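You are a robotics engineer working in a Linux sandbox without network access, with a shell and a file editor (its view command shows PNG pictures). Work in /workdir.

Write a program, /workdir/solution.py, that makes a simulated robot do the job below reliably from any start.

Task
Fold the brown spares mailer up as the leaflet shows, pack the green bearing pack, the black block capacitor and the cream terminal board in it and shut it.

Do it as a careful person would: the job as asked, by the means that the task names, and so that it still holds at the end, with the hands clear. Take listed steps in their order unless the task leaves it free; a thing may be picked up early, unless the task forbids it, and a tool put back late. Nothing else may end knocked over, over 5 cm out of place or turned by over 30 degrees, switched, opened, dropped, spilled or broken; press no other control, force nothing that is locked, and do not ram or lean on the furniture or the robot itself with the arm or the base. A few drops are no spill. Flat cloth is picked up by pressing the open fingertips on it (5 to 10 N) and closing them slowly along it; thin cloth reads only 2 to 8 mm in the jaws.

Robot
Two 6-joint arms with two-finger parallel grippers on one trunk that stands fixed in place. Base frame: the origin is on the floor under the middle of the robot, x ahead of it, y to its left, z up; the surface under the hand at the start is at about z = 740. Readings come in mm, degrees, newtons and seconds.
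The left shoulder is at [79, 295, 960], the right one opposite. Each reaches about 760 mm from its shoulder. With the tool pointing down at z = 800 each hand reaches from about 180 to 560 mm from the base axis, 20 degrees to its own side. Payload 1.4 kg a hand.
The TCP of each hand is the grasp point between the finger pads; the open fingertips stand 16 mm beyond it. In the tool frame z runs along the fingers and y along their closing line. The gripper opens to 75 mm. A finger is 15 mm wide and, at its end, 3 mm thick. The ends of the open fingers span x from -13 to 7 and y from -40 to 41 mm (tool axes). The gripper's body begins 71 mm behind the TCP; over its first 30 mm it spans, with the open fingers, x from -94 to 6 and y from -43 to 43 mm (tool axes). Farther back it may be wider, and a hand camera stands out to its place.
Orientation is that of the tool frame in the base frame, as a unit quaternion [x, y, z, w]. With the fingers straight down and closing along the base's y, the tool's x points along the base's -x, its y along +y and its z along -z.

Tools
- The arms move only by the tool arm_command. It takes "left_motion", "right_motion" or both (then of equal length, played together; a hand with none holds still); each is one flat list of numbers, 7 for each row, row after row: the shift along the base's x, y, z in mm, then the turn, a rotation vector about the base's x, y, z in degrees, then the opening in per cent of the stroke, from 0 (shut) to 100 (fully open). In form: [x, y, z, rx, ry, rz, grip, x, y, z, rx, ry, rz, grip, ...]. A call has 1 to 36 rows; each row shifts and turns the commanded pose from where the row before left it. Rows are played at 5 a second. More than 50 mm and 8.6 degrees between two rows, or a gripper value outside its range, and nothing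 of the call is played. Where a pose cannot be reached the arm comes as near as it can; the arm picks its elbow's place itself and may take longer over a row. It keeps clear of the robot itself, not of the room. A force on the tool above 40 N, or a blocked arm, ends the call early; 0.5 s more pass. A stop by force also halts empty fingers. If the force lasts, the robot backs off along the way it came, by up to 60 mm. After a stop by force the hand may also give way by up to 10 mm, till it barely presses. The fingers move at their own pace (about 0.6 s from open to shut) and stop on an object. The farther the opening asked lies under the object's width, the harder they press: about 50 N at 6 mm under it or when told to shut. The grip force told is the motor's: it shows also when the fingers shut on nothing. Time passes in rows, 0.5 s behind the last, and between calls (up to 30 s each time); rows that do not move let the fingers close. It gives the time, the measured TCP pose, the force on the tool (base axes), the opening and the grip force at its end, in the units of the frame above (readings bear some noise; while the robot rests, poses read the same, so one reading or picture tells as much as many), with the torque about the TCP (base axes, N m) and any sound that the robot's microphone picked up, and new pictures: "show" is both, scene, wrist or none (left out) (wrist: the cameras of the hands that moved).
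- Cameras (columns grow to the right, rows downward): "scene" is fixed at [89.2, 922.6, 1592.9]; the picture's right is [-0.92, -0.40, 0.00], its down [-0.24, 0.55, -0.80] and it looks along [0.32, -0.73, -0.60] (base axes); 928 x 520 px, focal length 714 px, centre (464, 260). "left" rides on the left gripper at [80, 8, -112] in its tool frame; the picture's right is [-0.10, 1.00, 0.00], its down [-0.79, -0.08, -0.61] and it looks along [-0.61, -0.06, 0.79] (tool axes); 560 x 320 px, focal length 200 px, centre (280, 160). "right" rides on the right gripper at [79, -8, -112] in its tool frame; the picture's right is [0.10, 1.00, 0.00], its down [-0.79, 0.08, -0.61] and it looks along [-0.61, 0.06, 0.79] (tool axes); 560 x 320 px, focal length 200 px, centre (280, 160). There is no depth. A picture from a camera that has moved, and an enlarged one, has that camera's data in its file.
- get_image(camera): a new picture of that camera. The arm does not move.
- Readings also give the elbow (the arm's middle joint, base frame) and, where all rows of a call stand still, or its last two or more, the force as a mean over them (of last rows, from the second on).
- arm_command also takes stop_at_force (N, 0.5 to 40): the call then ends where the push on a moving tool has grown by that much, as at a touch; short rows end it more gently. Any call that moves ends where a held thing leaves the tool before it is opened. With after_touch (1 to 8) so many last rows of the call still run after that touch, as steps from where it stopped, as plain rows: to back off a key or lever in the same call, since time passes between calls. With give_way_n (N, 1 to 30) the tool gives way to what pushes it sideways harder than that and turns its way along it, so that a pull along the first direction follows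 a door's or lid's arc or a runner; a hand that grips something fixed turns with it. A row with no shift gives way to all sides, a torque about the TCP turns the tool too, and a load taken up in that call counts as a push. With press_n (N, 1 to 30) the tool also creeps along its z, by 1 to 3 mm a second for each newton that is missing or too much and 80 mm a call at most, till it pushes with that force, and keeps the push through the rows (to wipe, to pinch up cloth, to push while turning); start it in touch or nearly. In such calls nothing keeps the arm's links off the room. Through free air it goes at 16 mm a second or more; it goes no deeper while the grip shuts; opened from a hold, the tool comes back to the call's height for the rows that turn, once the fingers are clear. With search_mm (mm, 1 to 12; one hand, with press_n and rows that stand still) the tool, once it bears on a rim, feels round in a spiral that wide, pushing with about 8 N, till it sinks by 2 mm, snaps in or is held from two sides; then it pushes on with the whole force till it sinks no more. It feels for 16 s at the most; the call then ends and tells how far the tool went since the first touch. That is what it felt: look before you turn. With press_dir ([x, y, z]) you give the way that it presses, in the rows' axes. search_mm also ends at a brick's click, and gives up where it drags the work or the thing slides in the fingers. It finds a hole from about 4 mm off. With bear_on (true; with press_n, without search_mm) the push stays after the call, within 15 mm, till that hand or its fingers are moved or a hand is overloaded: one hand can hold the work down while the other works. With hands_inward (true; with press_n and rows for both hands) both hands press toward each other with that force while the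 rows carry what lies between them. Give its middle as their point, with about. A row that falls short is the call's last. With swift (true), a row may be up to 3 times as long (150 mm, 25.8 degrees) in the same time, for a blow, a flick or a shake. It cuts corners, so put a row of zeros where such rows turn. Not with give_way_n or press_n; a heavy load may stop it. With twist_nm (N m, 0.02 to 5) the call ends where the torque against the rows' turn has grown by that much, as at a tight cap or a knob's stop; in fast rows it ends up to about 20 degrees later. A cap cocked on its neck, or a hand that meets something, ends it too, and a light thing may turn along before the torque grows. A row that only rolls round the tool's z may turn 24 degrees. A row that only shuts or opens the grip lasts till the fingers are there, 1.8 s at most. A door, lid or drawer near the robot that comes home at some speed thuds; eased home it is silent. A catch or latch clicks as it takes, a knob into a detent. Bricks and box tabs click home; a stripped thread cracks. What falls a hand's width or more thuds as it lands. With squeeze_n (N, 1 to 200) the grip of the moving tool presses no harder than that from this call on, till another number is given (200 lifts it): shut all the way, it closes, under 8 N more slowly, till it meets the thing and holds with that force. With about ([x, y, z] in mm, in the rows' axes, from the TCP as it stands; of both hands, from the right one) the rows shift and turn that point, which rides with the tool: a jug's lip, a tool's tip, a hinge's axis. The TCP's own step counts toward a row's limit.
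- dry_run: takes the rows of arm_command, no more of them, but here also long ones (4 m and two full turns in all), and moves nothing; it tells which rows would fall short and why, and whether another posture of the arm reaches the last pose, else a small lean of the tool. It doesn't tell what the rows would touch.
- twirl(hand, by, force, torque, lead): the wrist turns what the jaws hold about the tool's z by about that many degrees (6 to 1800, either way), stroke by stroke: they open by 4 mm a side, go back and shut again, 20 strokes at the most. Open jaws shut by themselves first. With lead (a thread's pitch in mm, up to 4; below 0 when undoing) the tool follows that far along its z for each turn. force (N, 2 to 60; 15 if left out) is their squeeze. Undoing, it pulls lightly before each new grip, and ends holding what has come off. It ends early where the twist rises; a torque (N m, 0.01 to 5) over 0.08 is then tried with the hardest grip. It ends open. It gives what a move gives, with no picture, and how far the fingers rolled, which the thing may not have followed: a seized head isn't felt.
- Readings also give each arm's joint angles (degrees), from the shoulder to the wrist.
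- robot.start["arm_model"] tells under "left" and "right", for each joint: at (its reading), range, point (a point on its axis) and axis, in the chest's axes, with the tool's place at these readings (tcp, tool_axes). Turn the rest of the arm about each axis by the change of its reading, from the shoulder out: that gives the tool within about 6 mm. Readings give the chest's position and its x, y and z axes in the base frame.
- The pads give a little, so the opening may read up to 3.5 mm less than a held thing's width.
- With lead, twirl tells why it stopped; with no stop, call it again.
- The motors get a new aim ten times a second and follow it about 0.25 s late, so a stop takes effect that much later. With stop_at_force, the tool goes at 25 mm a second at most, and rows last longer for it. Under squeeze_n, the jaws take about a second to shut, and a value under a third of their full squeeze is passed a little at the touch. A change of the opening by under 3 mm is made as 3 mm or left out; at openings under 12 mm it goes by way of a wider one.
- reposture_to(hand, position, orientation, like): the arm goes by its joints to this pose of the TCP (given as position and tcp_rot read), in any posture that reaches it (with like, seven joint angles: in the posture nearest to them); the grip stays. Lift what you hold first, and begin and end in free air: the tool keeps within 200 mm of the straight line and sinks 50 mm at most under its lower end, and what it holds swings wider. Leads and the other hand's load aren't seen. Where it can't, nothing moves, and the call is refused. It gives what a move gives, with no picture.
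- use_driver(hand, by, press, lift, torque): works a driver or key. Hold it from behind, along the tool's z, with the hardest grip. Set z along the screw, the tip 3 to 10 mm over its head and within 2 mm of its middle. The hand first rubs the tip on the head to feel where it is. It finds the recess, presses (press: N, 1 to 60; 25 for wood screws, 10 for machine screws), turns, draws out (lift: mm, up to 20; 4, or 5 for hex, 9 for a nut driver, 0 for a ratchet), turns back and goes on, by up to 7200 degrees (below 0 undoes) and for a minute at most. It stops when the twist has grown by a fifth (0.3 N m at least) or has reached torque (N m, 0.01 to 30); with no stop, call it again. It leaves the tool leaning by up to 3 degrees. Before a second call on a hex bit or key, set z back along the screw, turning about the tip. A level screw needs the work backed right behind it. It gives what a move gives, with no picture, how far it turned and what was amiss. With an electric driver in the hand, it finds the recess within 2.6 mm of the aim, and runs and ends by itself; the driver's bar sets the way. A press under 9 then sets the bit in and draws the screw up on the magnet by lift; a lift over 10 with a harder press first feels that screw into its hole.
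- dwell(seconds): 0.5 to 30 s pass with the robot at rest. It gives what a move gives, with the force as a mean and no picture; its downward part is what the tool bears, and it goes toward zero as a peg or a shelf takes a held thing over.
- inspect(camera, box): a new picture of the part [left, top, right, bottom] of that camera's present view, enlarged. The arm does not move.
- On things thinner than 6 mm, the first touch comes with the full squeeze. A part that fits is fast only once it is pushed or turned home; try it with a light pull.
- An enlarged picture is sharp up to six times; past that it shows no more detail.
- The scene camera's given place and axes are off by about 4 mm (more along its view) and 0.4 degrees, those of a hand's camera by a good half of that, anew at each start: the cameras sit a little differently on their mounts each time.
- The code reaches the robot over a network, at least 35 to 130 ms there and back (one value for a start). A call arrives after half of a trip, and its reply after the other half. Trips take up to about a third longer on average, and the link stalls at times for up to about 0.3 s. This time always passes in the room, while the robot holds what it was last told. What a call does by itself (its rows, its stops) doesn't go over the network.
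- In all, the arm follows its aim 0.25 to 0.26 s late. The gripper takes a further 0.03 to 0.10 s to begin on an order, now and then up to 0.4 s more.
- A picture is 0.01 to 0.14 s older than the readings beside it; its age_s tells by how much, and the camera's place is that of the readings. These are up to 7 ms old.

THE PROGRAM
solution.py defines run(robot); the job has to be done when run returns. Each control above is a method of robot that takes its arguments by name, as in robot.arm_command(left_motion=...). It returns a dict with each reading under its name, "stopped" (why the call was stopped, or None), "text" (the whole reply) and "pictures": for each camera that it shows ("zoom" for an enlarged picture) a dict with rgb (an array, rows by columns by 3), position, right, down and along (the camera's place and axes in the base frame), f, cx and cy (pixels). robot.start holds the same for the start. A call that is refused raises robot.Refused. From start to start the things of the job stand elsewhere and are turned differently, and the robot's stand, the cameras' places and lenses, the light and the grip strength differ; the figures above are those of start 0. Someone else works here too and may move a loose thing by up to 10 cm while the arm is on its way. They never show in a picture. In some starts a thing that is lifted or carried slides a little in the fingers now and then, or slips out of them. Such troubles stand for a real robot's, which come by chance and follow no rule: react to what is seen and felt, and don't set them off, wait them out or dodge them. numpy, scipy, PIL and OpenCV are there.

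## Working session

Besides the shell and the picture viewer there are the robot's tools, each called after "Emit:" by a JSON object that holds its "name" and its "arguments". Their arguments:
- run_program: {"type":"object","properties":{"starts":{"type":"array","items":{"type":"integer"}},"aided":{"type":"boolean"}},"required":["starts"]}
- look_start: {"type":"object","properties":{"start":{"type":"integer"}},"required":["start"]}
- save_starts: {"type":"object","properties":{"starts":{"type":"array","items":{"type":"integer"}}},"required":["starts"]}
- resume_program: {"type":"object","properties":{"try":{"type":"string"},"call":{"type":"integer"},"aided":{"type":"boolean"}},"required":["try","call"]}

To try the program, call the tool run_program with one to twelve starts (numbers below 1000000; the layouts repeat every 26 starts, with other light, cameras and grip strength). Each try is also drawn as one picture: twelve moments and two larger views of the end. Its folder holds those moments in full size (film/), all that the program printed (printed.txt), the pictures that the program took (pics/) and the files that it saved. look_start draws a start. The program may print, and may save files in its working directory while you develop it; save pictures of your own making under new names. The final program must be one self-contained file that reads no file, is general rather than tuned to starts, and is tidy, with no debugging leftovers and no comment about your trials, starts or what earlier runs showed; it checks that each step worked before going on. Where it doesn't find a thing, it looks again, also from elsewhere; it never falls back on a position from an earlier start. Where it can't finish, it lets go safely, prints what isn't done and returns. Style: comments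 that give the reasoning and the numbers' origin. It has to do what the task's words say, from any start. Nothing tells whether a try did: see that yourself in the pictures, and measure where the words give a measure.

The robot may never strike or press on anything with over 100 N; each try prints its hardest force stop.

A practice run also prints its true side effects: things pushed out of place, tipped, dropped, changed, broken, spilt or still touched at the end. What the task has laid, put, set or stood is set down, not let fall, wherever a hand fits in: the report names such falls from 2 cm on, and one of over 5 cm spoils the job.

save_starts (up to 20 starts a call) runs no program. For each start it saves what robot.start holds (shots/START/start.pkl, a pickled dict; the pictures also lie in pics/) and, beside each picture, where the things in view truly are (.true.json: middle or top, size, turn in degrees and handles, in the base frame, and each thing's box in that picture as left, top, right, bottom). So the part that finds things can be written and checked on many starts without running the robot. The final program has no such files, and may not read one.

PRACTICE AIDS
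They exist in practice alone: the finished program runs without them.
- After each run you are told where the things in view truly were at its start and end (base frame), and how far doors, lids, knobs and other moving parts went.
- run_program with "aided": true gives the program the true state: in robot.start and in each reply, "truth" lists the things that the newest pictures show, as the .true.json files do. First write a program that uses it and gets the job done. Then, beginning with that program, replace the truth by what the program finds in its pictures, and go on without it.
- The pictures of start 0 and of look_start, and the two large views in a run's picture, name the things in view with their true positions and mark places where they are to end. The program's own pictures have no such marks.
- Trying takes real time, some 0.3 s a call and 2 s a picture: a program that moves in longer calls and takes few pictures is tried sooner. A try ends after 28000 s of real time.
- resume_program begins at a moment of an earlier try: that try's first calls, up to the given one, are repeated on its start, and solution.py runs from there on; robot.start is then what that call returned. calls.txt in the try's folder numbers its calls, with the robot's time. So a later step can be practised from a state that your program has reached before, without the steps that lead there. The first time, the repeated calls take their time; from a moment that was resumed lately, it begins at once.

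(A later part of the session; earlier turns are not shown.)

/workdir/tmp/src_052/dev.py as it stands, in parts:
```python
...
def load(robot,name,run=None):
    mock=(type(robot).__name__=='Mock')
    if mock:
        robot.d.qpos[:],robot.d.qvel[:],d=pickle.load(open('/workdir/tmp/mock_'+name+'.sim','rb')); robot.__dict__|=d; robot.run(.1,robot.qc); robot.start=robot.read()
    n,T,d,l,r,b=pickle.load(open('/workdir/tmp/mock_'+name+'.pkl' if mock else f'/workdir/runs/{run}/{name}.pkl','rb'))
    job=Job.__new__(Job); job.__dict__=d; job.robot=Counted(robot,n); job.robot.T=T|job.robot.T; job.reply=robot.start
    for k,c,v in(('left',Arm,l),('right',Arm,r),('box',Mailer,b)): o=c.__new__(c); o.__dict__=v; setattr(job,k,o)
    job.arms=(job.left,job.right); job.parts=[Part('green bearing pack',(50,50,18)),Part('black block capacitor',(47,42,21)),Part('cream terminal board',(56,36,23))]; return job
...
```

```bash
cd /workdir; cat m.py; cat zm.py; ls shots/0 shots/0/pics; cat shots/0/pics/*scene*.true.json | head -c 5000; cat shots/0/pics/*scene.json; ./m.py tmp/m.png 3 620 shots/{0,1,2,3,4,5,6,7,8,9,10,11}/pics/*scene.png
```

```text
#!/usr/bin/env python3
# montage: m.py out cols width files...
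import sys
from PIL import Image, ImageDraw
out,cols,w=sys.argv[1],int(sys.argv[2]),int(sys.argv[3]); F=sys.argv[4:]
h=w*520//928
W=Image.new('RGB',(cols*w,((len(F)+cols-1)//cols)*h))
for i,f in enumerate(F):
    im=Image.open(f).convert('RGB'); im.thumbnail((w,h)) if im.width>w else None
    if im.width<w*.9: im=im.resize((w,w*im.height//im.width))
    ImageDraw.Draw(im).text((3,3),f.split('/')[-1],fill=(255,255,0))
    W.paste(im,((i%cols)*w,(i//cols)*h))
W.save(out)
#!/usr/bin/env python3
# zm.py run cols crop(l,t,r,b as fractions) numbers... -> tmp/m.png
import sys,cv2,numpy as np,glob
run=glob.glob(f'/workdir/runs/{int(sys.argv[1]):03d}_*')[0]; cols=int(sys.argv[2]); l,t,r,b=eval(sys.argv[3]); C=[]
for n in sys.argv[4:]:
    i=cv2.imread(f'{run}/z{int(n):03d}.png'); h,w=i.shape[:2]; c=i[int(h*t):int(h*b),int(w*l):int(w*r)]; k=1320/cols/c.shape[1]
    c=(255*(cv2.resize(c,None,fx=k,fy=k,interpolation=cv2.INTER_CUBIC)/255.)**.7).astype('u1'); C.append(cv2.putText(c,n,(3,18),0,.6,(0,255,255),2))
C+=[C[0]*0]*(-len(C)%cols); cv2.imwrite('/workdir/tmp/m.png',np.vstack([np.hstack(C[i:i+cols]) for i in range(0,len(C),cols)]))
shots/0:
pics
start.pkl

shots/0/pics:
000_left.json
000_left.png
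000_left.true.json
000_right.json
000_right.png
000_right.true.json
000_scene.json
000_scene.png
000_scene.true.json
{"time_s": 0.0, "things": [{"name": "brown spares mailer", "centre": [395.0, -4.0, 742.0], "size": [176.0, 113.0, 3.0], "yaw": -66.0, "tilt": 0, "foot_top_z": [740.0, 743.0], "box": [483, 283, 550, 348]}, {"name": "green bearing pack", "centre": [532.0, 241.0, 749.0], "size": [50.0, 50.0, 18.0], "yaw": 15.0, "tilt": 0, "foot_top_z": [740.0, 758.0], "box": [361, 362, 400, 395]}, {"name": "brown spares mailer inside", "top": [399.0, -2.0, 743.0], "size": [132.0, 86.0], "yaw": -66.0}, {"name": "black block capacitor", "centre": [444.0, 214.0, 750.0], "size": [47.0, 42.0, 21.0], "yaw": 22.0, "tilt": 0, "foot_top_z": [740.0, 761.0], "box": [422, 369, 453, 394]}, {"name": "cream terminal board", "centre": [334.0, -248.0, 751.0], "size": [56.0, 36.0, 23.0], "yaw": -71.0, "tilt": 0, "foot_top_z": [740.0, 763.0], "box": [576, 236, 595, 253]}, {"name": "brown spares mailer left inner wall", "centre": [322.0, 162.0, 742.0], "handles": [[313.0, 181.0, 742.0]], "moves": "turns", "axis": [0.91, 0.4, 0.0], "pivot": [333.0, 136.0, 742.0], "now": -0.0, "shut_open": [90.0, 0.0], "box": [486, 375, 553, 404]}, {"name": "brown spares mailer front wall", "centre": [317.0, -38.0, 742.0], "moves": "turns", "axis": [-0.4, 0.91, 0.0], "pivot": [343.0, -27.0, 742.0], "now": -0.0, "shut_open": [90.0, 0.0], "box": [541, 285, 583, 348]}, {"name": "brown spares mailer right front ear", "centre": [362.0, -138.0, 742.0], "handles": [[374.0, -155.0, 742.0]], "moves": "turns", "axis": [-0.91, -0.4, 0.0], "pivot": [350.0, -116.0, 742.0], "now": -0.0, "shut_open": [90.0, 0.0], "box": [541, 268, 571, 285]}, {"name": "brown spares mailer left wall top", "centre": [334.0, 133.0, 742.0], "moves":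 "turns", "axis": [0.91, 0.4, 0.0], "pivot": [336.0, 130.0, 742.0], "now": -0.0, "shut_open": [90.0, 0.0], "box": [486, 372, 552, 376]}, {"name": "brown spares mailer left outer wall", "centre": [347.0, 104.0, 742.0], "moves": "turns", "axis": [0.91, 0.4, 0.0], "pivot": [359.0, 77.0, 742.0], "now": -0.0, "shut_open": [90.0, 0.0], "box": [483, 348, 554, 374]}, {"name": "brown spares mailer left back ear", "centre": [428.0, 131.0, 742.0], "handles": [[416.0, 147.0, 742.0]], "moves": "turns", "axis": [0.91, 0.4, 0.0], "pivot": [440.0, 109.0, 742.0], "now": -0.0, "shut_open": [90.0, 0.0], "box": [451, 346, 482, 369]}, {"name": "brown spares mailer right outer wall", "centre": [443.0, -111.0, 742.0], "moves": "turns", "axis": [-0.91, -0.4, 0.0], "pivot": [431.0, -85.0, 742.0], "now": -0.0, "shut_open": [90.0, 0.0], "box": [526, 265, 542, 284]}, {"name": "brown spares mailer right wall top", "centre": [456.0, -141.0, 742.0], "moves": "turns", "axis": [-0.91, -0.4, 0.0], "pivot": [454.0, -138.0, 742.0], "now": -0.0, "shut_open": [90.0, 0.0]}, {"name": "brown spares mailer left front ear", "centre": [274.0, 63.0, 742.0], "handles": [[269.0, 82.0, 742.0]], "moves": "turns", "axis": [0.91, 0.4, 0.0], "pivot": [282.0, 39.0, 742.0], "now": -0.0, "shut_open": [90.0, 0.0], "box": [552, 347, 583, 370]}, {"name": "brown spares mailer right inner wall", "centre": [468.0, -170.0, 742.0], "handles": [[477.0, -189.0, 742.0]], "moves": "turns", "axis": [-0.91, -0.4, 0.0], "pivot": [457.0, -144.0, 742.0], "now": -0.0, "shut_open": [90.0, 0.0], "box": [530, 246, 537, 263]}, {"name": "brown spares mailer left lid wing", "centre": [511.0, 155.0, 742.0], "handles": [[514.0, 178.0, 742.0]], "moves": "turns", "axis": [0.91, 0.4, 0.0], "pivot": [517.0, 135.0, 742.0], "now": -0.0, "shut_open": [90.0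, 0.0], "box": [390, 342, 448, 364]}]}{"position": [89.2, 922.6, 1592.9], "right": [-0.9156, -0.402, 0.0], "down": [-0.2422, 0.5517, -0.7981], "along": [0.3208, -0.7308, -0.6025], "f": 714.3, "cx": 464.0, "cy": 260.0, "age_s": 0.113}
```

View /workdir/tmp/m.png

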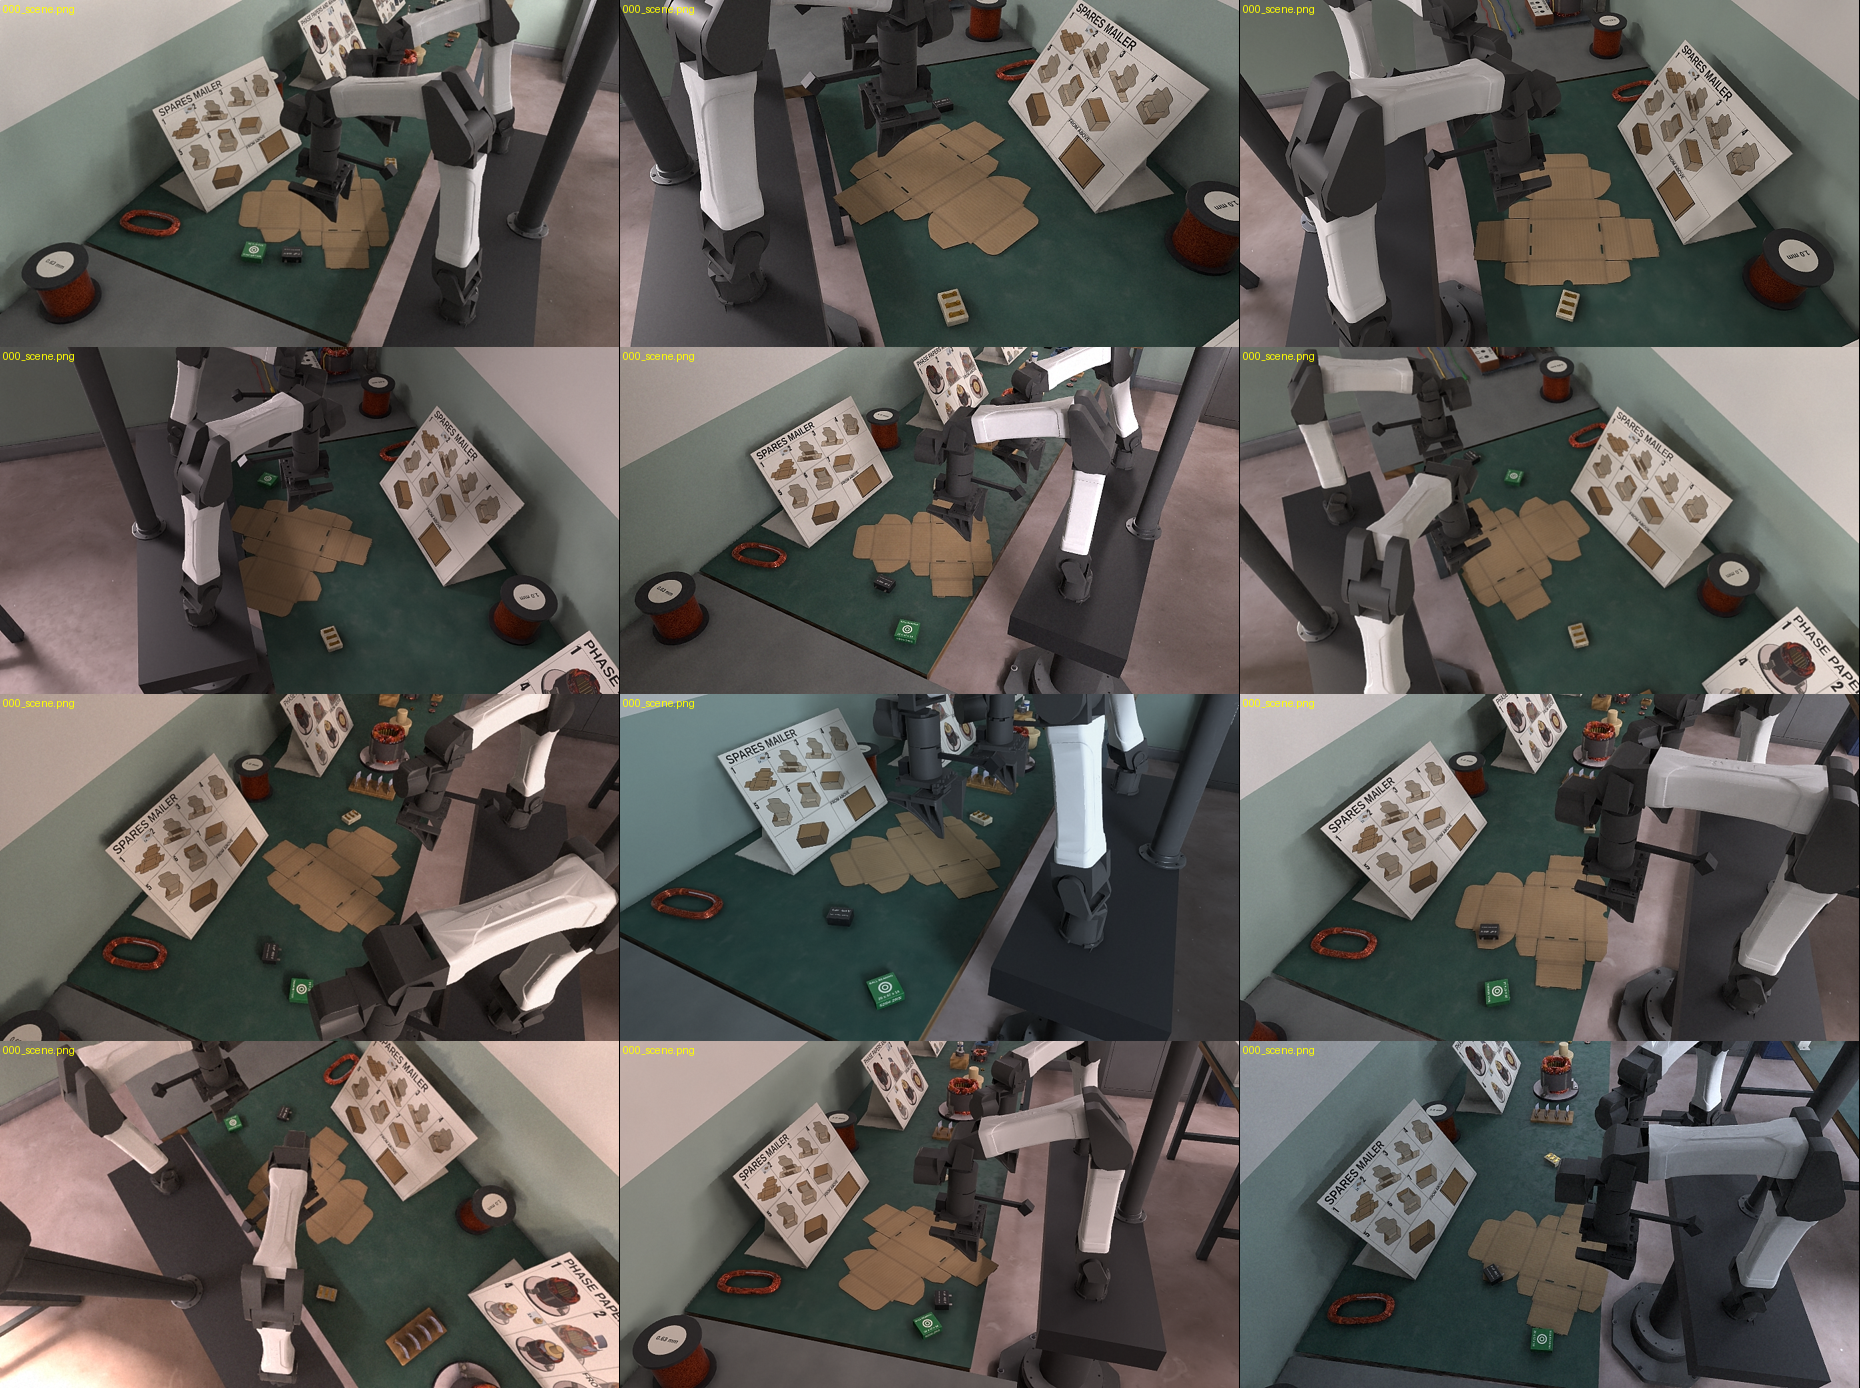

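```bash
cd /workdir; ./m.py tmp/m.png 4 465 shots/{0,1,2,3,4,5,6,7,8,9,10,11}/pics/*{left,right}.png; cat shots/0/pics/*left.json; ls runs/052*/pics | head -50; ls runs/047*/pics | wc -l; cat tmp/a3.py
```

```text
{"position": [251.8, 224.1, 1065.8], "right": [0.1041, 0.9945, 0.0065], "down": [0.7882, -0.0865, 0.6093], "along": [0.6066, -0.0583, -0.7929], "f": 199.9, "cx": 280.0, "cy": 160.0, "age_s": 0.043}327_zoom.json
327_zoom.png
328_zoom.json
328_zoom.png
336_right.json
336_right.png
338_right.json
338_right.png
340_right.json
340_right.png
342_right.json
342_right.png
345_right.json
345_right.png
347_right.json
347_right.png
349_right.json
349_right.png
351_right.json
351_right.png
353_right.json
353_right.png
356_right.json
356_right.png
358_right.json
358_right.png
360_right.json
360_right.png
362_right.json
362_right.png
364_right.json
364_right.png
365_scene.json
365_scene.png
368_zoom.json
368_zoom.png
370_zoom.json
370_zoom.png
56
exec(open('exp/base.py').read()+open('exp/kin.py').read())
from scipy.optimize import least_squares
np.set_printoptions(precision=2,suppress=True,linewidth=200)
O=pickle.load(open('tmp/O18.pkl','rb')); st=pickle.load(open('shots/18/start.pkl','rb'))
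O=[o for o in O if o['rms']<.4]
K={h:Kin(st,h) for h in('left','right')}
def grav(k,q):
    p,R,J,P,A=k.fk(q,True)
    com=[(P[0]+P[1])/2,(P[1]+P[2])/2,(P[2]+P[3])/2,(P[3]+P[4])/2,(P[4]+P[5])/2,p+R@[-35,0,-95]]; m=[.1,1.3,1.1,.45,.4,.7]
    return np.array([sum(A[j]@np.cross(com[i]-P[j],[0,0,-9.81e-3*m[i]]) for i in range(j,6)) for j in range(6)])
for o in O:
    o['g']=grav(K[o['h']],o['q']); o['mp']=o['R'].T@(o['p0']-o['tp']); o['mC']=o['R'].T@o['C0']
    o['L']=np.linalg.cholesky(np.linalg.inv(o['cov']+np.diag([.1]*3+[1e-6]*3)))
def run(use):
    def res(x,full=False):
        out=[];T=[]
        Bz=rv([0,0,x[-1]]); 
        for o in O:
            a=x[:42] if o['h']=='left' else x[42:84]; k=K[o['h']]
            dq=a[:6]+use[0]*a[12:18]*o['g']+use[1]*a[18:24]*np.tanh(o['g']/.05)+use[2]*a[24:30]*np.tanh((o['qc']-o['q'])/.3)+use[4]*a[36:42]*(o['q']-[0,35,90,40,90,0])/57
            p,R=k.fk(o['q']+dq); p0,R0=k.fk(o['q']); p=p+o['tp']-p0
            if use[3]:
                Q=rv(a[33:36]); p=k.pt[0]+Q@(p-k.pt[0])+a[30:33]; R=Q@R
            cp=p+R@(o['mp']+a[6:9]); C=R@rv(a[9:12])@o['mC']
            c=np.array([469,-72,743.]); pp=c+Bz@(o['p']-c)+[x[-3],x[-2],0]; CC=Bz@o['C']
            e=np.r_[CC.T@(cp-pp),logR(CC.T@C)]; out.append(o['L'].T@e)
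            tt=pp+CC@C.T@(p-cp); T.append(np.r_[p-tt,np.degrees(logR(C@CC.T))])
        if full: return np.array(T)
        pr=np.tile(np.r_[[3]*6,[2]*3,[.3]*3,[1]*6,[1]*6,[.5]*6,[3]*3,[.5]*3,[1]*6],2)
        return np.r_[np.ravel(out),x/np.r_[pr,.3,.3,.3]]
    s=least_squares(res,np.zeros(87),loss='soft_l1',f_scale=2)
    T=res(s.x,True); print('use',use,'cost',round(s.cost),'rms',np.sqrt((T**2).mean(0)))
    for a in (s.x[:42],s.x[42:84]):
        print('  off',a[:6],'mount',a[6:12]); 
        for i,(n,sl) in enumerate((('sag',a[12:18]),('gback',a[18:24]),('dirback',a[24:30]),('base',a[30:36]),('scale',a[36:42]))):
            if use[i]: print('    ',n,sl)
    print('  blank',s.x[-3:])
for u in ([0,0,0,0,0],[1,0,0,0,0],[1,1,1,0,0],[1,1,1,1,1]): run(u)
print(np.array([o['g'] for o in O]).min(0),np.array([o['g'] for o in O]).max(0))
```

View /workdir/tmp/m.png

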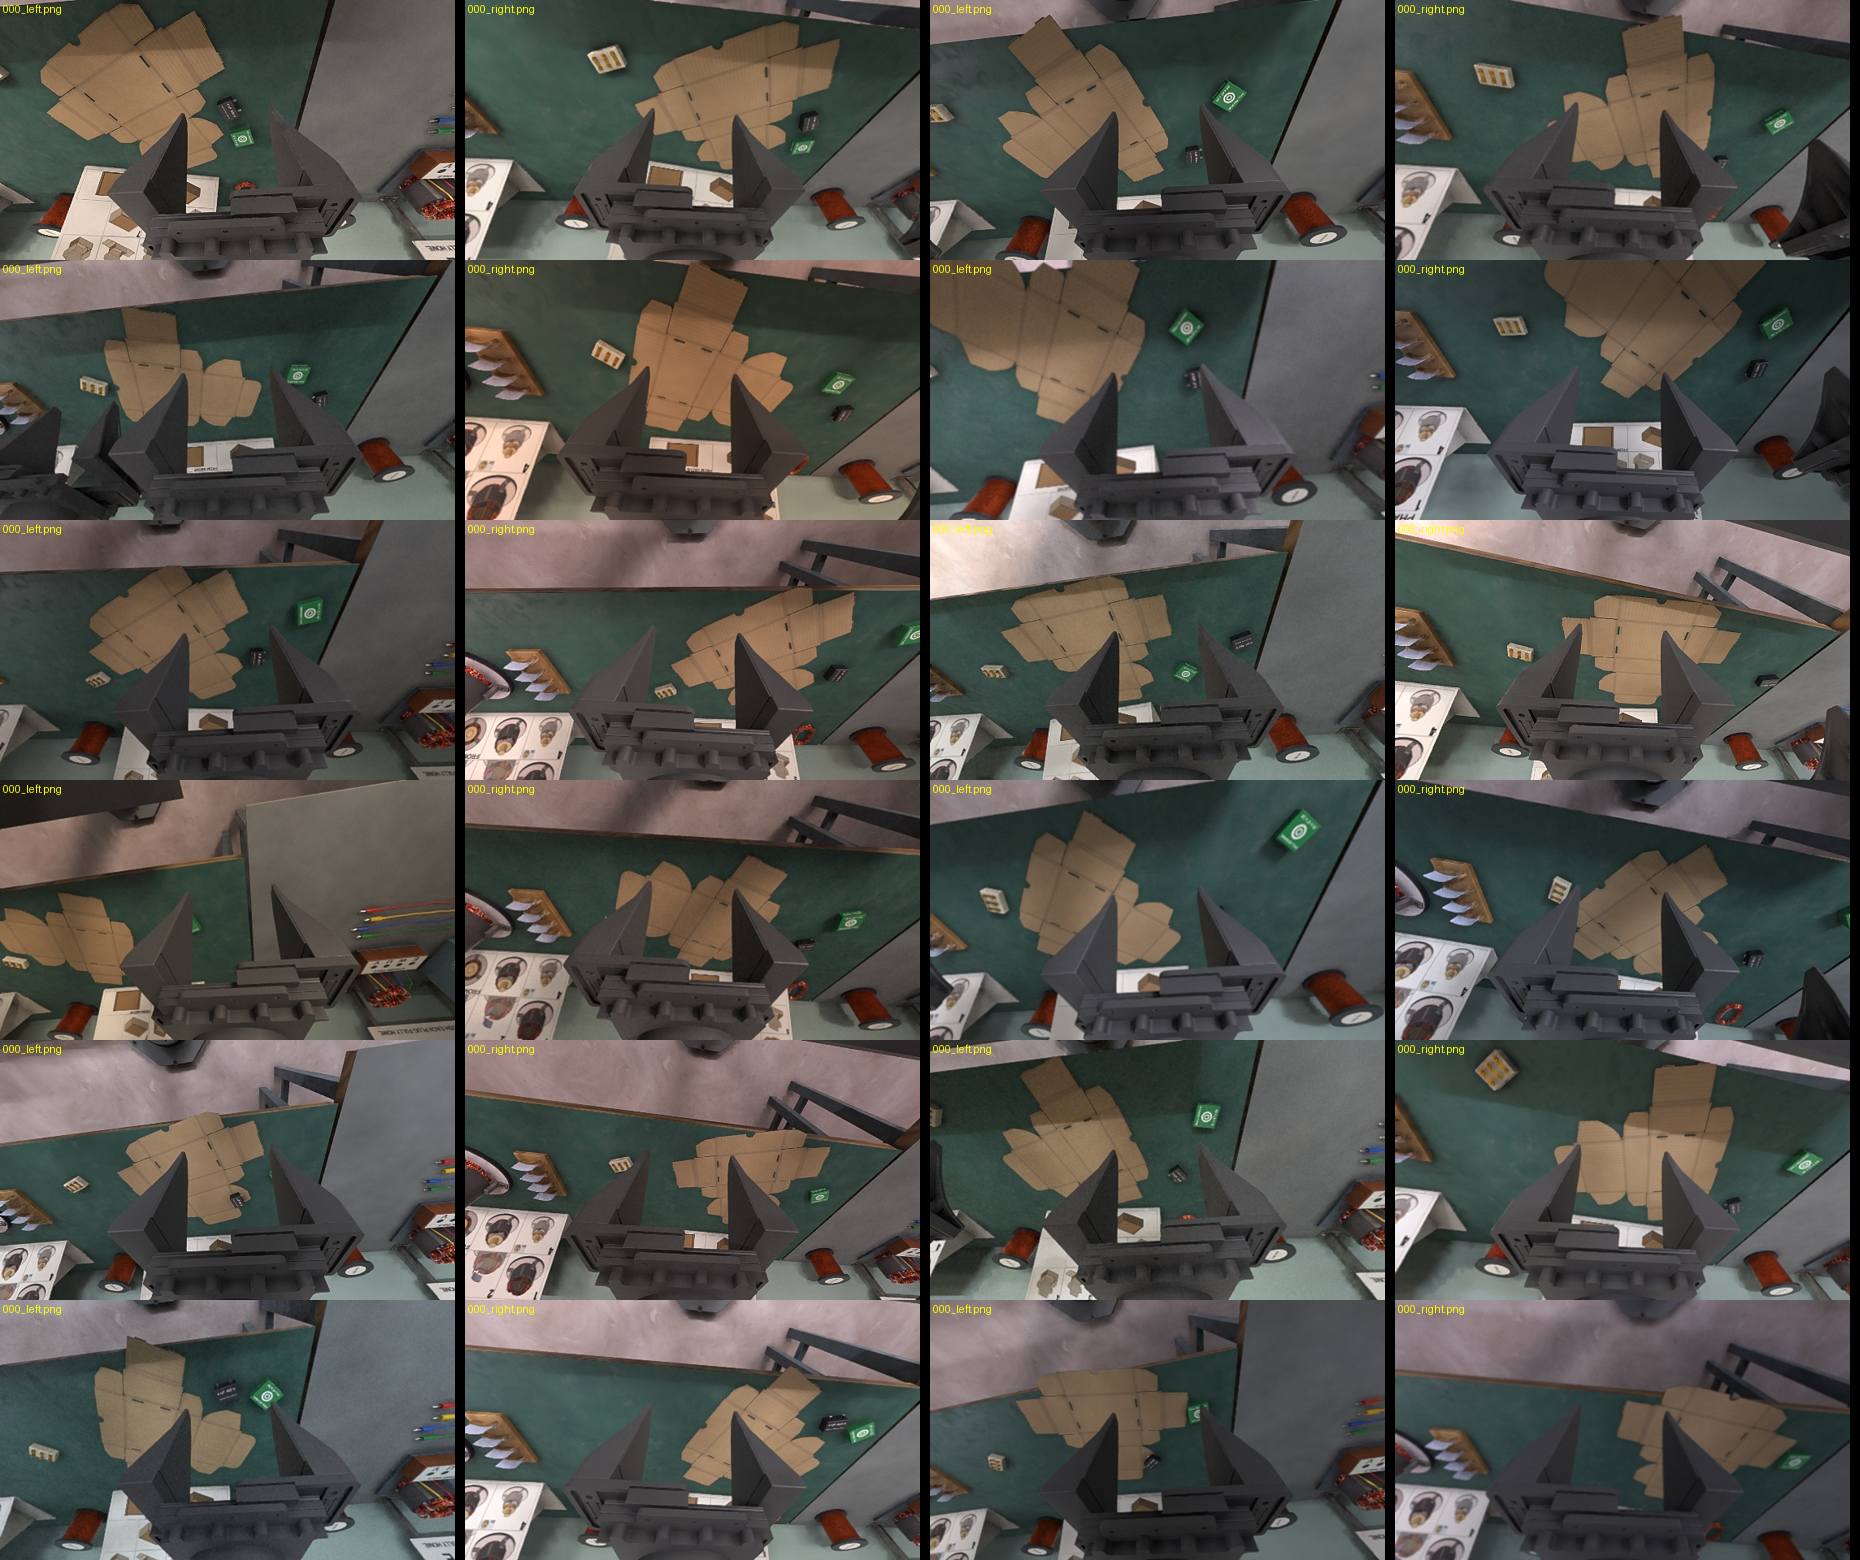

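```bash
cd /workdir; cat tmp/a2.py; cat exp/e3.py | head -60; (OMP_NUM_THREADS=1 timeout 400 python3 tmp/a5.py)
```

```text
exec(open('exp/base.py').read()+open('exp/kin.py').read()+open('exp/flat.py').read())
np.set_printoptions(precision=1,suppress=True,linewidth=200)
D=pickle.load(open('runs/007_start18/D.pkl','rb'))
B=rv([0,0,-87]);c=np.array([469,-72,743.])
Pw=np.c_[SP,0*SP[:,0]]@B.T+c;Tw=np.c_[ST,0*ST[:,0]]@B.T
ims=[];O=[]
for d in D:
    if d['pic'] is None: continue
    pic=d['pic'];h=d['tag'];C0=np.column_stack([pic['right'],pic['down'],pic['along']]);u,_,v=np.linalg.svd(C0);C0=u@v
    p,C,n,rms,uv,inl,cov=fit_cam(pic,Pw,Tw,pic['position'],C0)
    r=d['r'];tp=np.array(r[h+'_position']);R=Rot.from_quat(r[h+'_tcp_rot']).as_matrix()
    dR=C@C0.T; tt=p+dR@(tp-pic['position'])
    print(h,n,round(rms,2),'cam',p-pic['position'],'tcp',tt-tp,'rot',np.degrees(logR(dR)),'rot tool',R.T@np.degrees(logR(dR)),'sd',np.sqrt(np.diag(cov)[:3]))
    O.append(dict(h=h,q=np.array(r[h+'_joint angles'])[USED],qc=d['qc'][h],p=p,C=C,cov=cov,n=n,rms=rms,p0=pic['position'],C0=C0,tp=tp,R=R))
    im=pic['rgb'][...,::-1].copy()
    for (x,y),i in zip(uv,inl):
        if abs(x)<1e4 and abs(y)<1e4: cv2.circle(im,(int(x),int(y)),1,(0,255,0) if i else (0,0,255),-1)
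    ims.append(im)
pickle.dump(O,open('tmp/O18.pkl','wb'))
cv2.imwrite('tmp/m.png',np.vstack([np.hstack(ims[i:i+3]) for i in (0,3,24,27)]))
def run(robot):
    g=Rig2(robot,CAL18)
    c,B=g.frame(); W=lambda x,y,z: c+B@[x,y,z]
    ex,ey,ez=B.T
    RL=tool(-ez+0.5*ex+0.2*ey,-ex+0.7*ey)
    g.go('left',W(-60,0,150),RL,0,settle=1); print(g.slog)
    rng=np.random.default_rng(1)
    RR=tool(-ez,-ex)
    g.go('right',W(230,0,100),RR,0,settle=1); print(g.slog)
    for i in range(8):
        d=rng.normal(size=3)*[15,15,15]*(1 if i%2 else .3)
        g.go('left',W(-20,0,70)+d,speed=60,settle=1); a=g.slog
        g.go('right',W(230,0,70)+d,speed=60,settle=1); print(a,g.slog)
    print(g.A['left'].fr,g.A['right'].fr)
    g.go('left',W(0,0,15),speed=60,settle=1.5); g.show('above','left')
    g.go('left',W(0,0,0),speed=20); g.show('touch','left')
    for f in (2,4,8,12,6):
        g.go('left',W(0,0,3),F=(0,0,-f)); g.show('F%d'%f,'left')
    g.go('right',W(222,0,12),speed=60,settle=1.5); g.show('above','right')
    g.go('right',W(222,0,-3),speed=20); g.show('touch','right')
    for f in (2,4,8,12,1):
        g.go('right',W(222,0,0),F=(0,0,-f)); g.show('F%d'%f,'right')
    g.go('right',W(211,0,0),F=(0,0,-1),speed=20); g.show('slide','right')
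    g.angles(g.zoom(W(215,0,20)))
    for f in (2,4):
        g.go('right',W(211,0,0),F=-f*ex-.5*ez,speed=20); g.show('F%d'%f,'right')
    g.angles(g.zoom(W(215,0,20)))
    for z in (4,8,14,20,30):
        g.go('right',W(211-z*z/240,0,z),F=-4*ex+.5*ez,speed=15); g.show('z%d'%z,'right')
        g.angles(g.zoom(W(200,0,20)))
use [0, 0, 0, 1, 0] cost 712 rms [0.95 1.05 1.37 0.24 0.2  0.21]
  off [ 0.15  1.34 -0.84 -4.78  1.45 -2.22] mount [ 0.18  0.67  2.78  0.08 -0.16  1.23]
     base [-23.71  -1.44   5.5    0.09  -0.01   0.  ]
  off [-0.84 -0.01  0.63  1.57  0.31  0.26] mount [ 4.3  -0.3  -3.98 -0.19  0.16  0.12]
     base [ 4.35  4.16  0.71 -0.02 -0.01  0.  ]
   start err [-3.94 15.21  1.24]
   start err [-0.74 -4.35 -0.49]
  blank [-1.92  0.01 -0.64]
use [1, 0, 0, 1, 0] cost 625 rms [0.94 1.09 1.37 0.21 0.17 0.2 ]
  off [ 0.13  0.21 -0.37 -4.88  1.62 -2.21] mount [-0.06  0.16  4.81  0.17 -0.04  1.12]
     sag [ 0.    0.06 -0.03  0.4   1.39  1.2 ]
     base [-22.32  -1.89   5.16   0.03  -0.02   0.  ]
  off [-0.68 -0.42  0.29  1.64  0.3   0.26] mount [ 4.29 -0.56 -3.45 -0.15  0.19  0.12]
     sag [ 0.    0.03  0.02  0.48 -0.14  0.09]
     base [ 5.92  3.06 -0.55 -0.02 -0.01 -0.  ]
   start err [-4.2  14.38  3.23]
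   start err [ 0.61 -4.66  0.26]
  blank [-0.45  0.05 -0.47]
use [1, 0, 1, 1, 0] cost 496 rms [0.86 0.85 1.33 0.2  0.13 0.16]
  off [ 0.24 -0.47 -0.67 -4.54  1.65 -1.95] mount [-0.35  0.86  4.41  0.21 -0.06  1.38]
     sag [ 0.    0.1   0.03  0.15  0.99 -0.04]
     dirback [-0.14 -0.12 -0.12 -0.11 -0.11 -0.06]
     base [-21.66  -1.43   3.11   0.04  -0.02   0.  ]
  off [-0.81 -0.12  0.    1.51  0.35  0.24] mount [ 4.27 -0.22 -4.45 -0.17  0.15  0.15]
     sag [-0.    0.02  0.06  0.31 -0.14 -2.43]
     dirback [-0.19 -0.08  0.   -0.08 -0.09 -0.14]
     base [ 4.98  3.71  0.04 -0.02 -0.01 -0.  ]
   start err [-4.86 13.46  3.14]
   start err [ 1.06 -4.11 -0.33]
  blank [-0.46 -0.03 -0.59]
use [1, 1, 1, 1, 0] cost 496 rms [0.77 0.88 1.4  0.21 0.12 0.16]
  off [ 0.22 -0.23 -0.44 -2.41  1.7  -2.01] mount [-0.37  1.27  3.72  0.32 -0.06  1.42]
     sag [-0.    0.1   0.06  0.4   0.95  0.01]
     gback [-0.   -0.22 -0.43 -2.33 -0.07  0.  ]
     dirback [-0.14 -0.08 -0.07 -0.07 -0.14 -0.07]
     base [-21.14  -2.06   2.48   0.02  -0.02   0.  ]
  off [-0.88 -0.07  0.02  0.79  0.33  0.23] mount [ 4.23 -0.17 -4.54 -0.17  0.17  0.16]
     sag [ 0.    0.02  0.05  0.3  -0.61 -0.04]
     gback [-0.   -0.07  0.02  0.76  0.13 -0.2 ]
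     dirback [-0.2  -0.08 -0.01 -0.11 -0.07 -0.14]
     base [ 5.26  4.1  -0.15 -0.02 -0.01 -0.  ]
   start err [-13.47   8.06   0.84]
   start err [ 4.28 -2.42 -1.22]
  blank [ 0.08 -0.14 -0.66]
use [1, 1, 1, 1, 1] cost 483 rms [0.76 0.91 1.3  0.2  0.13 0.15]
  off [ 0.3  -0.24 -0.02 -1.8   1.75 -1.8 ] mount [-0.64  1.18  2.17  0.33 -0.15  1.57]
     sag [ 0.   -0.01  0.02 -1.   -0.19 -0.09]
     gback [ 0.   -0.23 -0.02 -1.77 -0.1  -0.06]
     dirback [-0.15 -0.05 -0.06 -0.06 -0.12 -0.07]
     base [-17.22  -3.94  -4.73   0.02  -0.01   0.  ]
     scale [-0.15  0.08 -1.16 -1.76 -0.88 -0.05]
  off [-0.72  0.06  0.12  0.62  0.35  0.25] mount [ 4.27 -0.11 -4.63 -0.16  0.18  0.21]
     sag [ 0.    0.01  0.03  0.48 -0.81  0.02]
     gback [ 0.    0.06  0.12  0.59  0.12 -0.25]
     dirback [-0.2  -0.08 -0.   -0.11 -0.07 -0.13]
     base [ 6.63  2.98  0.82 -0.01 -0.01 -0.  ]
     scale [-0.03 -0.18 -0.21  0.06 -0.11 -0.04]
   start err [-12.43   4.28  -4.04]
   start err [ 5.81 -2.53 -0.45]
  blank [ 1.22 -0.19 -0.59]
[ 0.    6.93  4.41  0.06 -0.22 -0.04] [ 0.   13.95  5.95  1.09  0.32  0.03]
```

```bash
cd /workdir; python3 -c "
import pickle,numpy as np
np.set_printoptions(precision=3,suppress=True,linewidth=200)
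for n in range(26):
    s=pickle.load(open(f'shots/{n}/start.pkl','rb'))
    m=s['arm_model']
    print(n,np.array(m['left']['point'][0]),np.array(m['right']['point'][0]),s['chest position'],s['left_position'],s['right_position'],[ (k,round(p['f'],1),p['rgb'].shape[:2]) for k,p in s['pictures'].items()])
print(s.keys()); print(s['text'][:1500])
"; cat runs/052*/pics/327_zoom.json; python3 -c "
from PIL import Image; print(Image.open('/workdir/runs/052_start18/pics/327_zoom.png').size)"
```

```text
0 [ 60.  300.  -40.9] [  60.  -300.   -40.9] [0.1, -0.1, 960.1] [329.9, 216.7, 953.7] [312.9, -104.0, 955.1] [('scene', 714.3, (520, 928)), ('right', 199.9, (320, 560)), ('left', 199.9, (320, 560))]
1 [ 60.  300.  -40.9] [  60.  -300.   -40.9] [0.1, -0.1, 959.9] [311.4, 112.5, 955.7] [301.3, -137.1, 955.2] [('scene', 684.9, (520, 928)), ('right', 199.9, (320, 560)), ('left', 199.9, (320, 560))]
2 [ 60.  300.  -40.9] [  60.  -300.   -40.9] [0.0, 0.0, 960.1] [258.9, 78.7, 987.6] [312.8, -110.9, 955.0] [('scene', 580.5, (520, 928)), ('right', 199.9, (320, 560)), ('left', 199.9, (320, 560))]
3 [ 60.  300.  -40.9] [  60.  -300.   -40.9] [-0.2, -0.0, 960.1] [302.9, 138.7, 982.5] [302.9, -135.0, 1017.2] [('scene', 714.3, (520, 928)), ('right', 199.9, (320, 560)), ('left', 199.9, (320, 560))]
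4 [ 60.  300.  -40.9] [  60.  -300.   -40.9] [0.1, -0.1, 959.8] [303.0, 321.2, 972.8] [268.6, 8.9, 950.9] [('scene', 714.3, (520, 928)), ('right', 199.9, (320, 560)), ('left', 199.9, (320, 560))]
5 [ 60.  300.  -40.9] [  60.  -300.   -40.9] [0.0, -0.0, 960.0] [307.3, 286.3, 974.4] [268.4, -18.7, 955.6] [('scene', 714.3, (520, 928)), ('right', 199.9, (320, 560)), ('left', 199.9, (320, 560))]
6 [ 60.  300.  -40.9] [  60.  -300.   -40.9] [0.1, 0.1, 960.0] [240.7, 489.4, 991.2] [268.7, -51.1, 954.7] [('scene', 578.0, (520, 928)), ('right', 199.9, (320, 560)), ('left', 199.9, (320, 560))]
7 [ 60.  300.  -40.9] [  60.  -300.   -40.9] [0.1, -0.0, 960.0] [328.4, 216.3, 955.0] [269.6, -15.8, 956.1] [('scene', 647.3, (520, 928)), ('right', 199.9, (320, 560)), ('left', 199.9, (320, 560))]
8 [ 60.  300.  -40.9] [  60.  -300.   -40.9] [-0.1, -0.1, 959.9] [290.2, 268.8, 1019.2] [267.7, -44.7, 1000.5] [('scene', 545.3, (520, 928)), ('right', 199.9, (320, 560)), ('left', 199.9, (320, 560))]
9 [ 60.  300.  -40.9] [  60.  -300.   -40.9] [0.1, -0.1, 960.1] [273.4, 339.5, 1011.1] [270.3, 7.0, 956.0] [('scene', 485.5, (520, 928)), ('right', 199.9, (320, 560)), ('left', 199.9, (320, 560))]
10 [ 60.  300.  -40.9] [  60.  -300.   -40.9] [-0.1, 0.1, 959.9] [314.1, 314.2, 954.6] [267.8, -45.5, 954.5] [('scene', 714.3, (520, 928)), ('right', 199.9, (320, 560)), ('left', 199.9, (320, 560))]
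11 [ 60.  300.  -40.9] [  60.  -300.   -40.9] [0.0, -0.2, 960.0] [317.0, 297.8, 1000.7] [266.2, -49.7, 949.9] [('scene', 531.1, (520, 928)), ('right', 199.9, (320, 560)), ('left', 199.9, (320, 560))]
12 [ 60.  300.  -40.9] [  60.  -300.   -40.9] [0.1, 0.1, 960.0] [227.5, 499.2, 1022.9] [269.7, -41.2, 954.7] [('scene', 617.6, (520, 928)), ('right', 199.9, (320, 560)), ('left', 199.9, (320, 560))]
13 [ 60.  300.  -40.9] [  60.  -300.   -40.9] [0.1, -0.0, 959.9] [328.2, 220.2, 954.7] [269.0, -70.8, 1015.4] [('scene', 693.6, (520, 928)), ('right', 199.9, (320, 560)), ('left', 199.9, (320, 560))]
14 [ 60.  300.  -40.9] [  60.  -300.   -40.9] [0.1, -0.1, 960.0] [338.6, 505.3, 952.8] [347.0, -184.4, 950.3] [('scene', 663.7, (520, 928)), ('right', 199.9, (320, 560)), ('left', 199.9, (320, 560))]
15 [ 60.  300.  -40.9] [  60.  -300.   -40.9] [-0.0, 0.0, 960.1] [320.3, 232.8, 989.1] [268.5, -53.5, 978.6] [('scene', 714.3, (520, 928)), ('right', 199.9, (320, 560)), ('left', 199.9, (320, 560))]
16 [ 60.  300.  -40.9] [  60.  -300.   -40.9] [-0.1, -0.1, 959.9] [316.8, 239.1, 1014.7] [270.2, -25.9, 954.6] [('scene', 714.3, (520, 928)), ('right', 199.9, (320, 560)), ('left', 199.9, (320, 560))]
17 [ 60.  300.  -40.9] [  60.  -300.   -40.9] [-0.1, 0.2, 960.0] [239.5, 482.1, 999.1] [267.6, -57.0, 954.6] [('scene', 595.3, (520, 928)), ('right', 199.9, (320, 560)), ('left', 199.9, (320, 560))]
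18 [ 60.  300.  -40.9] [  60.  -300.   -40.9] [0.0, -0.0, 959.9] [276.1, 446.7, 1019.8] [302.9, -135.4, 992.2] [('scene', 571.4, (520, 928)), ('right', 199.9, (320, 560)), ('left', 199.9, (320, 560))]
19 [ 60.  300.  -40.9] [  60.  -300.   -40.9] [0.1, 0.0, 960.0] [347.4, 189.4, 954.9] [260.8, -77.3, 976.6] [('scene', 714.3, (520, 928)), ('right', 199.9, (320, 560)), ('left', 199.9, (320, 560))]
20 [ 60.  300.  -40.9] [  60.  -300.   -40.9] [-0.1, 0.1, 959.9] [376.6, 222.8, 954.5] [259.6, -74.7, 977.3] [('scene', 671.7, (520, 928)), ('right', 199.9, (320, 560)), ('left', 199.9, (320, 560))]
21 [ 60.  300.  -40.9] [  60.  -300.   -40.9] [0.1, -0.1, 959.9] [319.7, 232.0, 999.8] [269.1, -46.2, 954.7] [('scene', 666.9, (520, 928)), ('right', 199.9, (320, 560)), ('left', 199.9, (320, 560))]
22 [ 60.  300.  -40.9] [  60.  -300.   -40.9] [0.0, -0.1, 959.7] [328.6, 291.8, 989.4] [269.9, 7.8, 951.2] [('scene', 714.3, (520, 928)), ('right', 199.9, (320, 560)), ('left', 199.9, (320, 560))]
23 [ 60.  300.  -40.9] [  60.  -300.   -40.9] [0.0, 0.1, 960.0] [322.8, 228.9, 954.2] [260.8, -68.8, 989.2] [('scene', 714.3, (520, 928)), ('right', 199.9, (320, 560)), ('left', 199.9, (320, 560))]
24 [ 60.  300.  -40.9] [  60.  -300.   -40.9] [-0.1, 0.2, 959.9] [275.6, 448.3, 951.8] [306.7, -127.3, 955.1] [('scene', 656.7, (520, 928)), ('right', 199.9, (320, 560)), ('left', 199.9, (320, 560))]
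25 [ 60.  300.  -40.9] [  60.  -300.   -40.9] [0.0, 0.1, 960.0] [287.6, 173.2, 1004.6] [299.5, -145.0, 979.7] [('scene', 714.3, (520, 928)), ('right', 199.9, (320, 560)), ('left', 199.9, (320, 560))]
dict_keys(['stopped', 'text', 't', 'left_position', 'left_tcp_rot', 'left_wrist_force', 'left_torque', 'left_finger_gap', 'left_grip_force', 'left_joint angles', 'left_elbow', 'right_position', 'right_tcp_rot', 'right_wrist_force', 'right_torque', 'right_finger_gap', 'right_grip_force', 'right_joint angles', 'right_elbow', 'chest position', 'chest axes', 'pictures', 'arm_model'])
t: 0.0
left_position: [287.6, 173.2, 1004.6]
left_tcp_rot: [0.003, 1.0, 0.004, 0.004]
left_wrist_force: [0.7, 1.4, 0.2]
left_torque: [0.02, -0.02, -0.02]
left_finger_gap: 74.9
left_grip_force: 0.0
left_joint angles: [25.4, 5.9, 0.0, 92.7, 81.1, 90.6, 25.1]
left_elbow: [103.0, 280.1, 1222.9]
right_position: [299.5, -145.0, 979.7]
right_tcp_rot: [-0.003, 1.0, 0.004, -0.003]
right_wrist_force: [0.4, -0.3, -0.2]
right_torque: [0.01, 0.0, 0.0]
right_finger_gap: 74.9
right_grip_force: 0.0
right_joint angles: [28.4, 11.3, 0.0, 92.3, 76.6, 89.4, 28.0]
right_elbow: [122.8, -266.0, 1218.8]
chest position: [0.0, 0.1, 960.0]
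chest axes: [[1.0, -0.0002, 0.0], [0.0002, 1.0, 0.0], [0.0, 0.0, 1.0]]
{"position": [401.7, -817.2, 1411.3], "right": [0.9976, -0.069, 0.0], "down": [-0.0425, -0.615, -0.7874], "along": [0.0543, 0.7855, -0.6165], "f": 1320.5, "cx": 514.8, "cy": 302.8, "age_s": 0.02}(928, 520)
```

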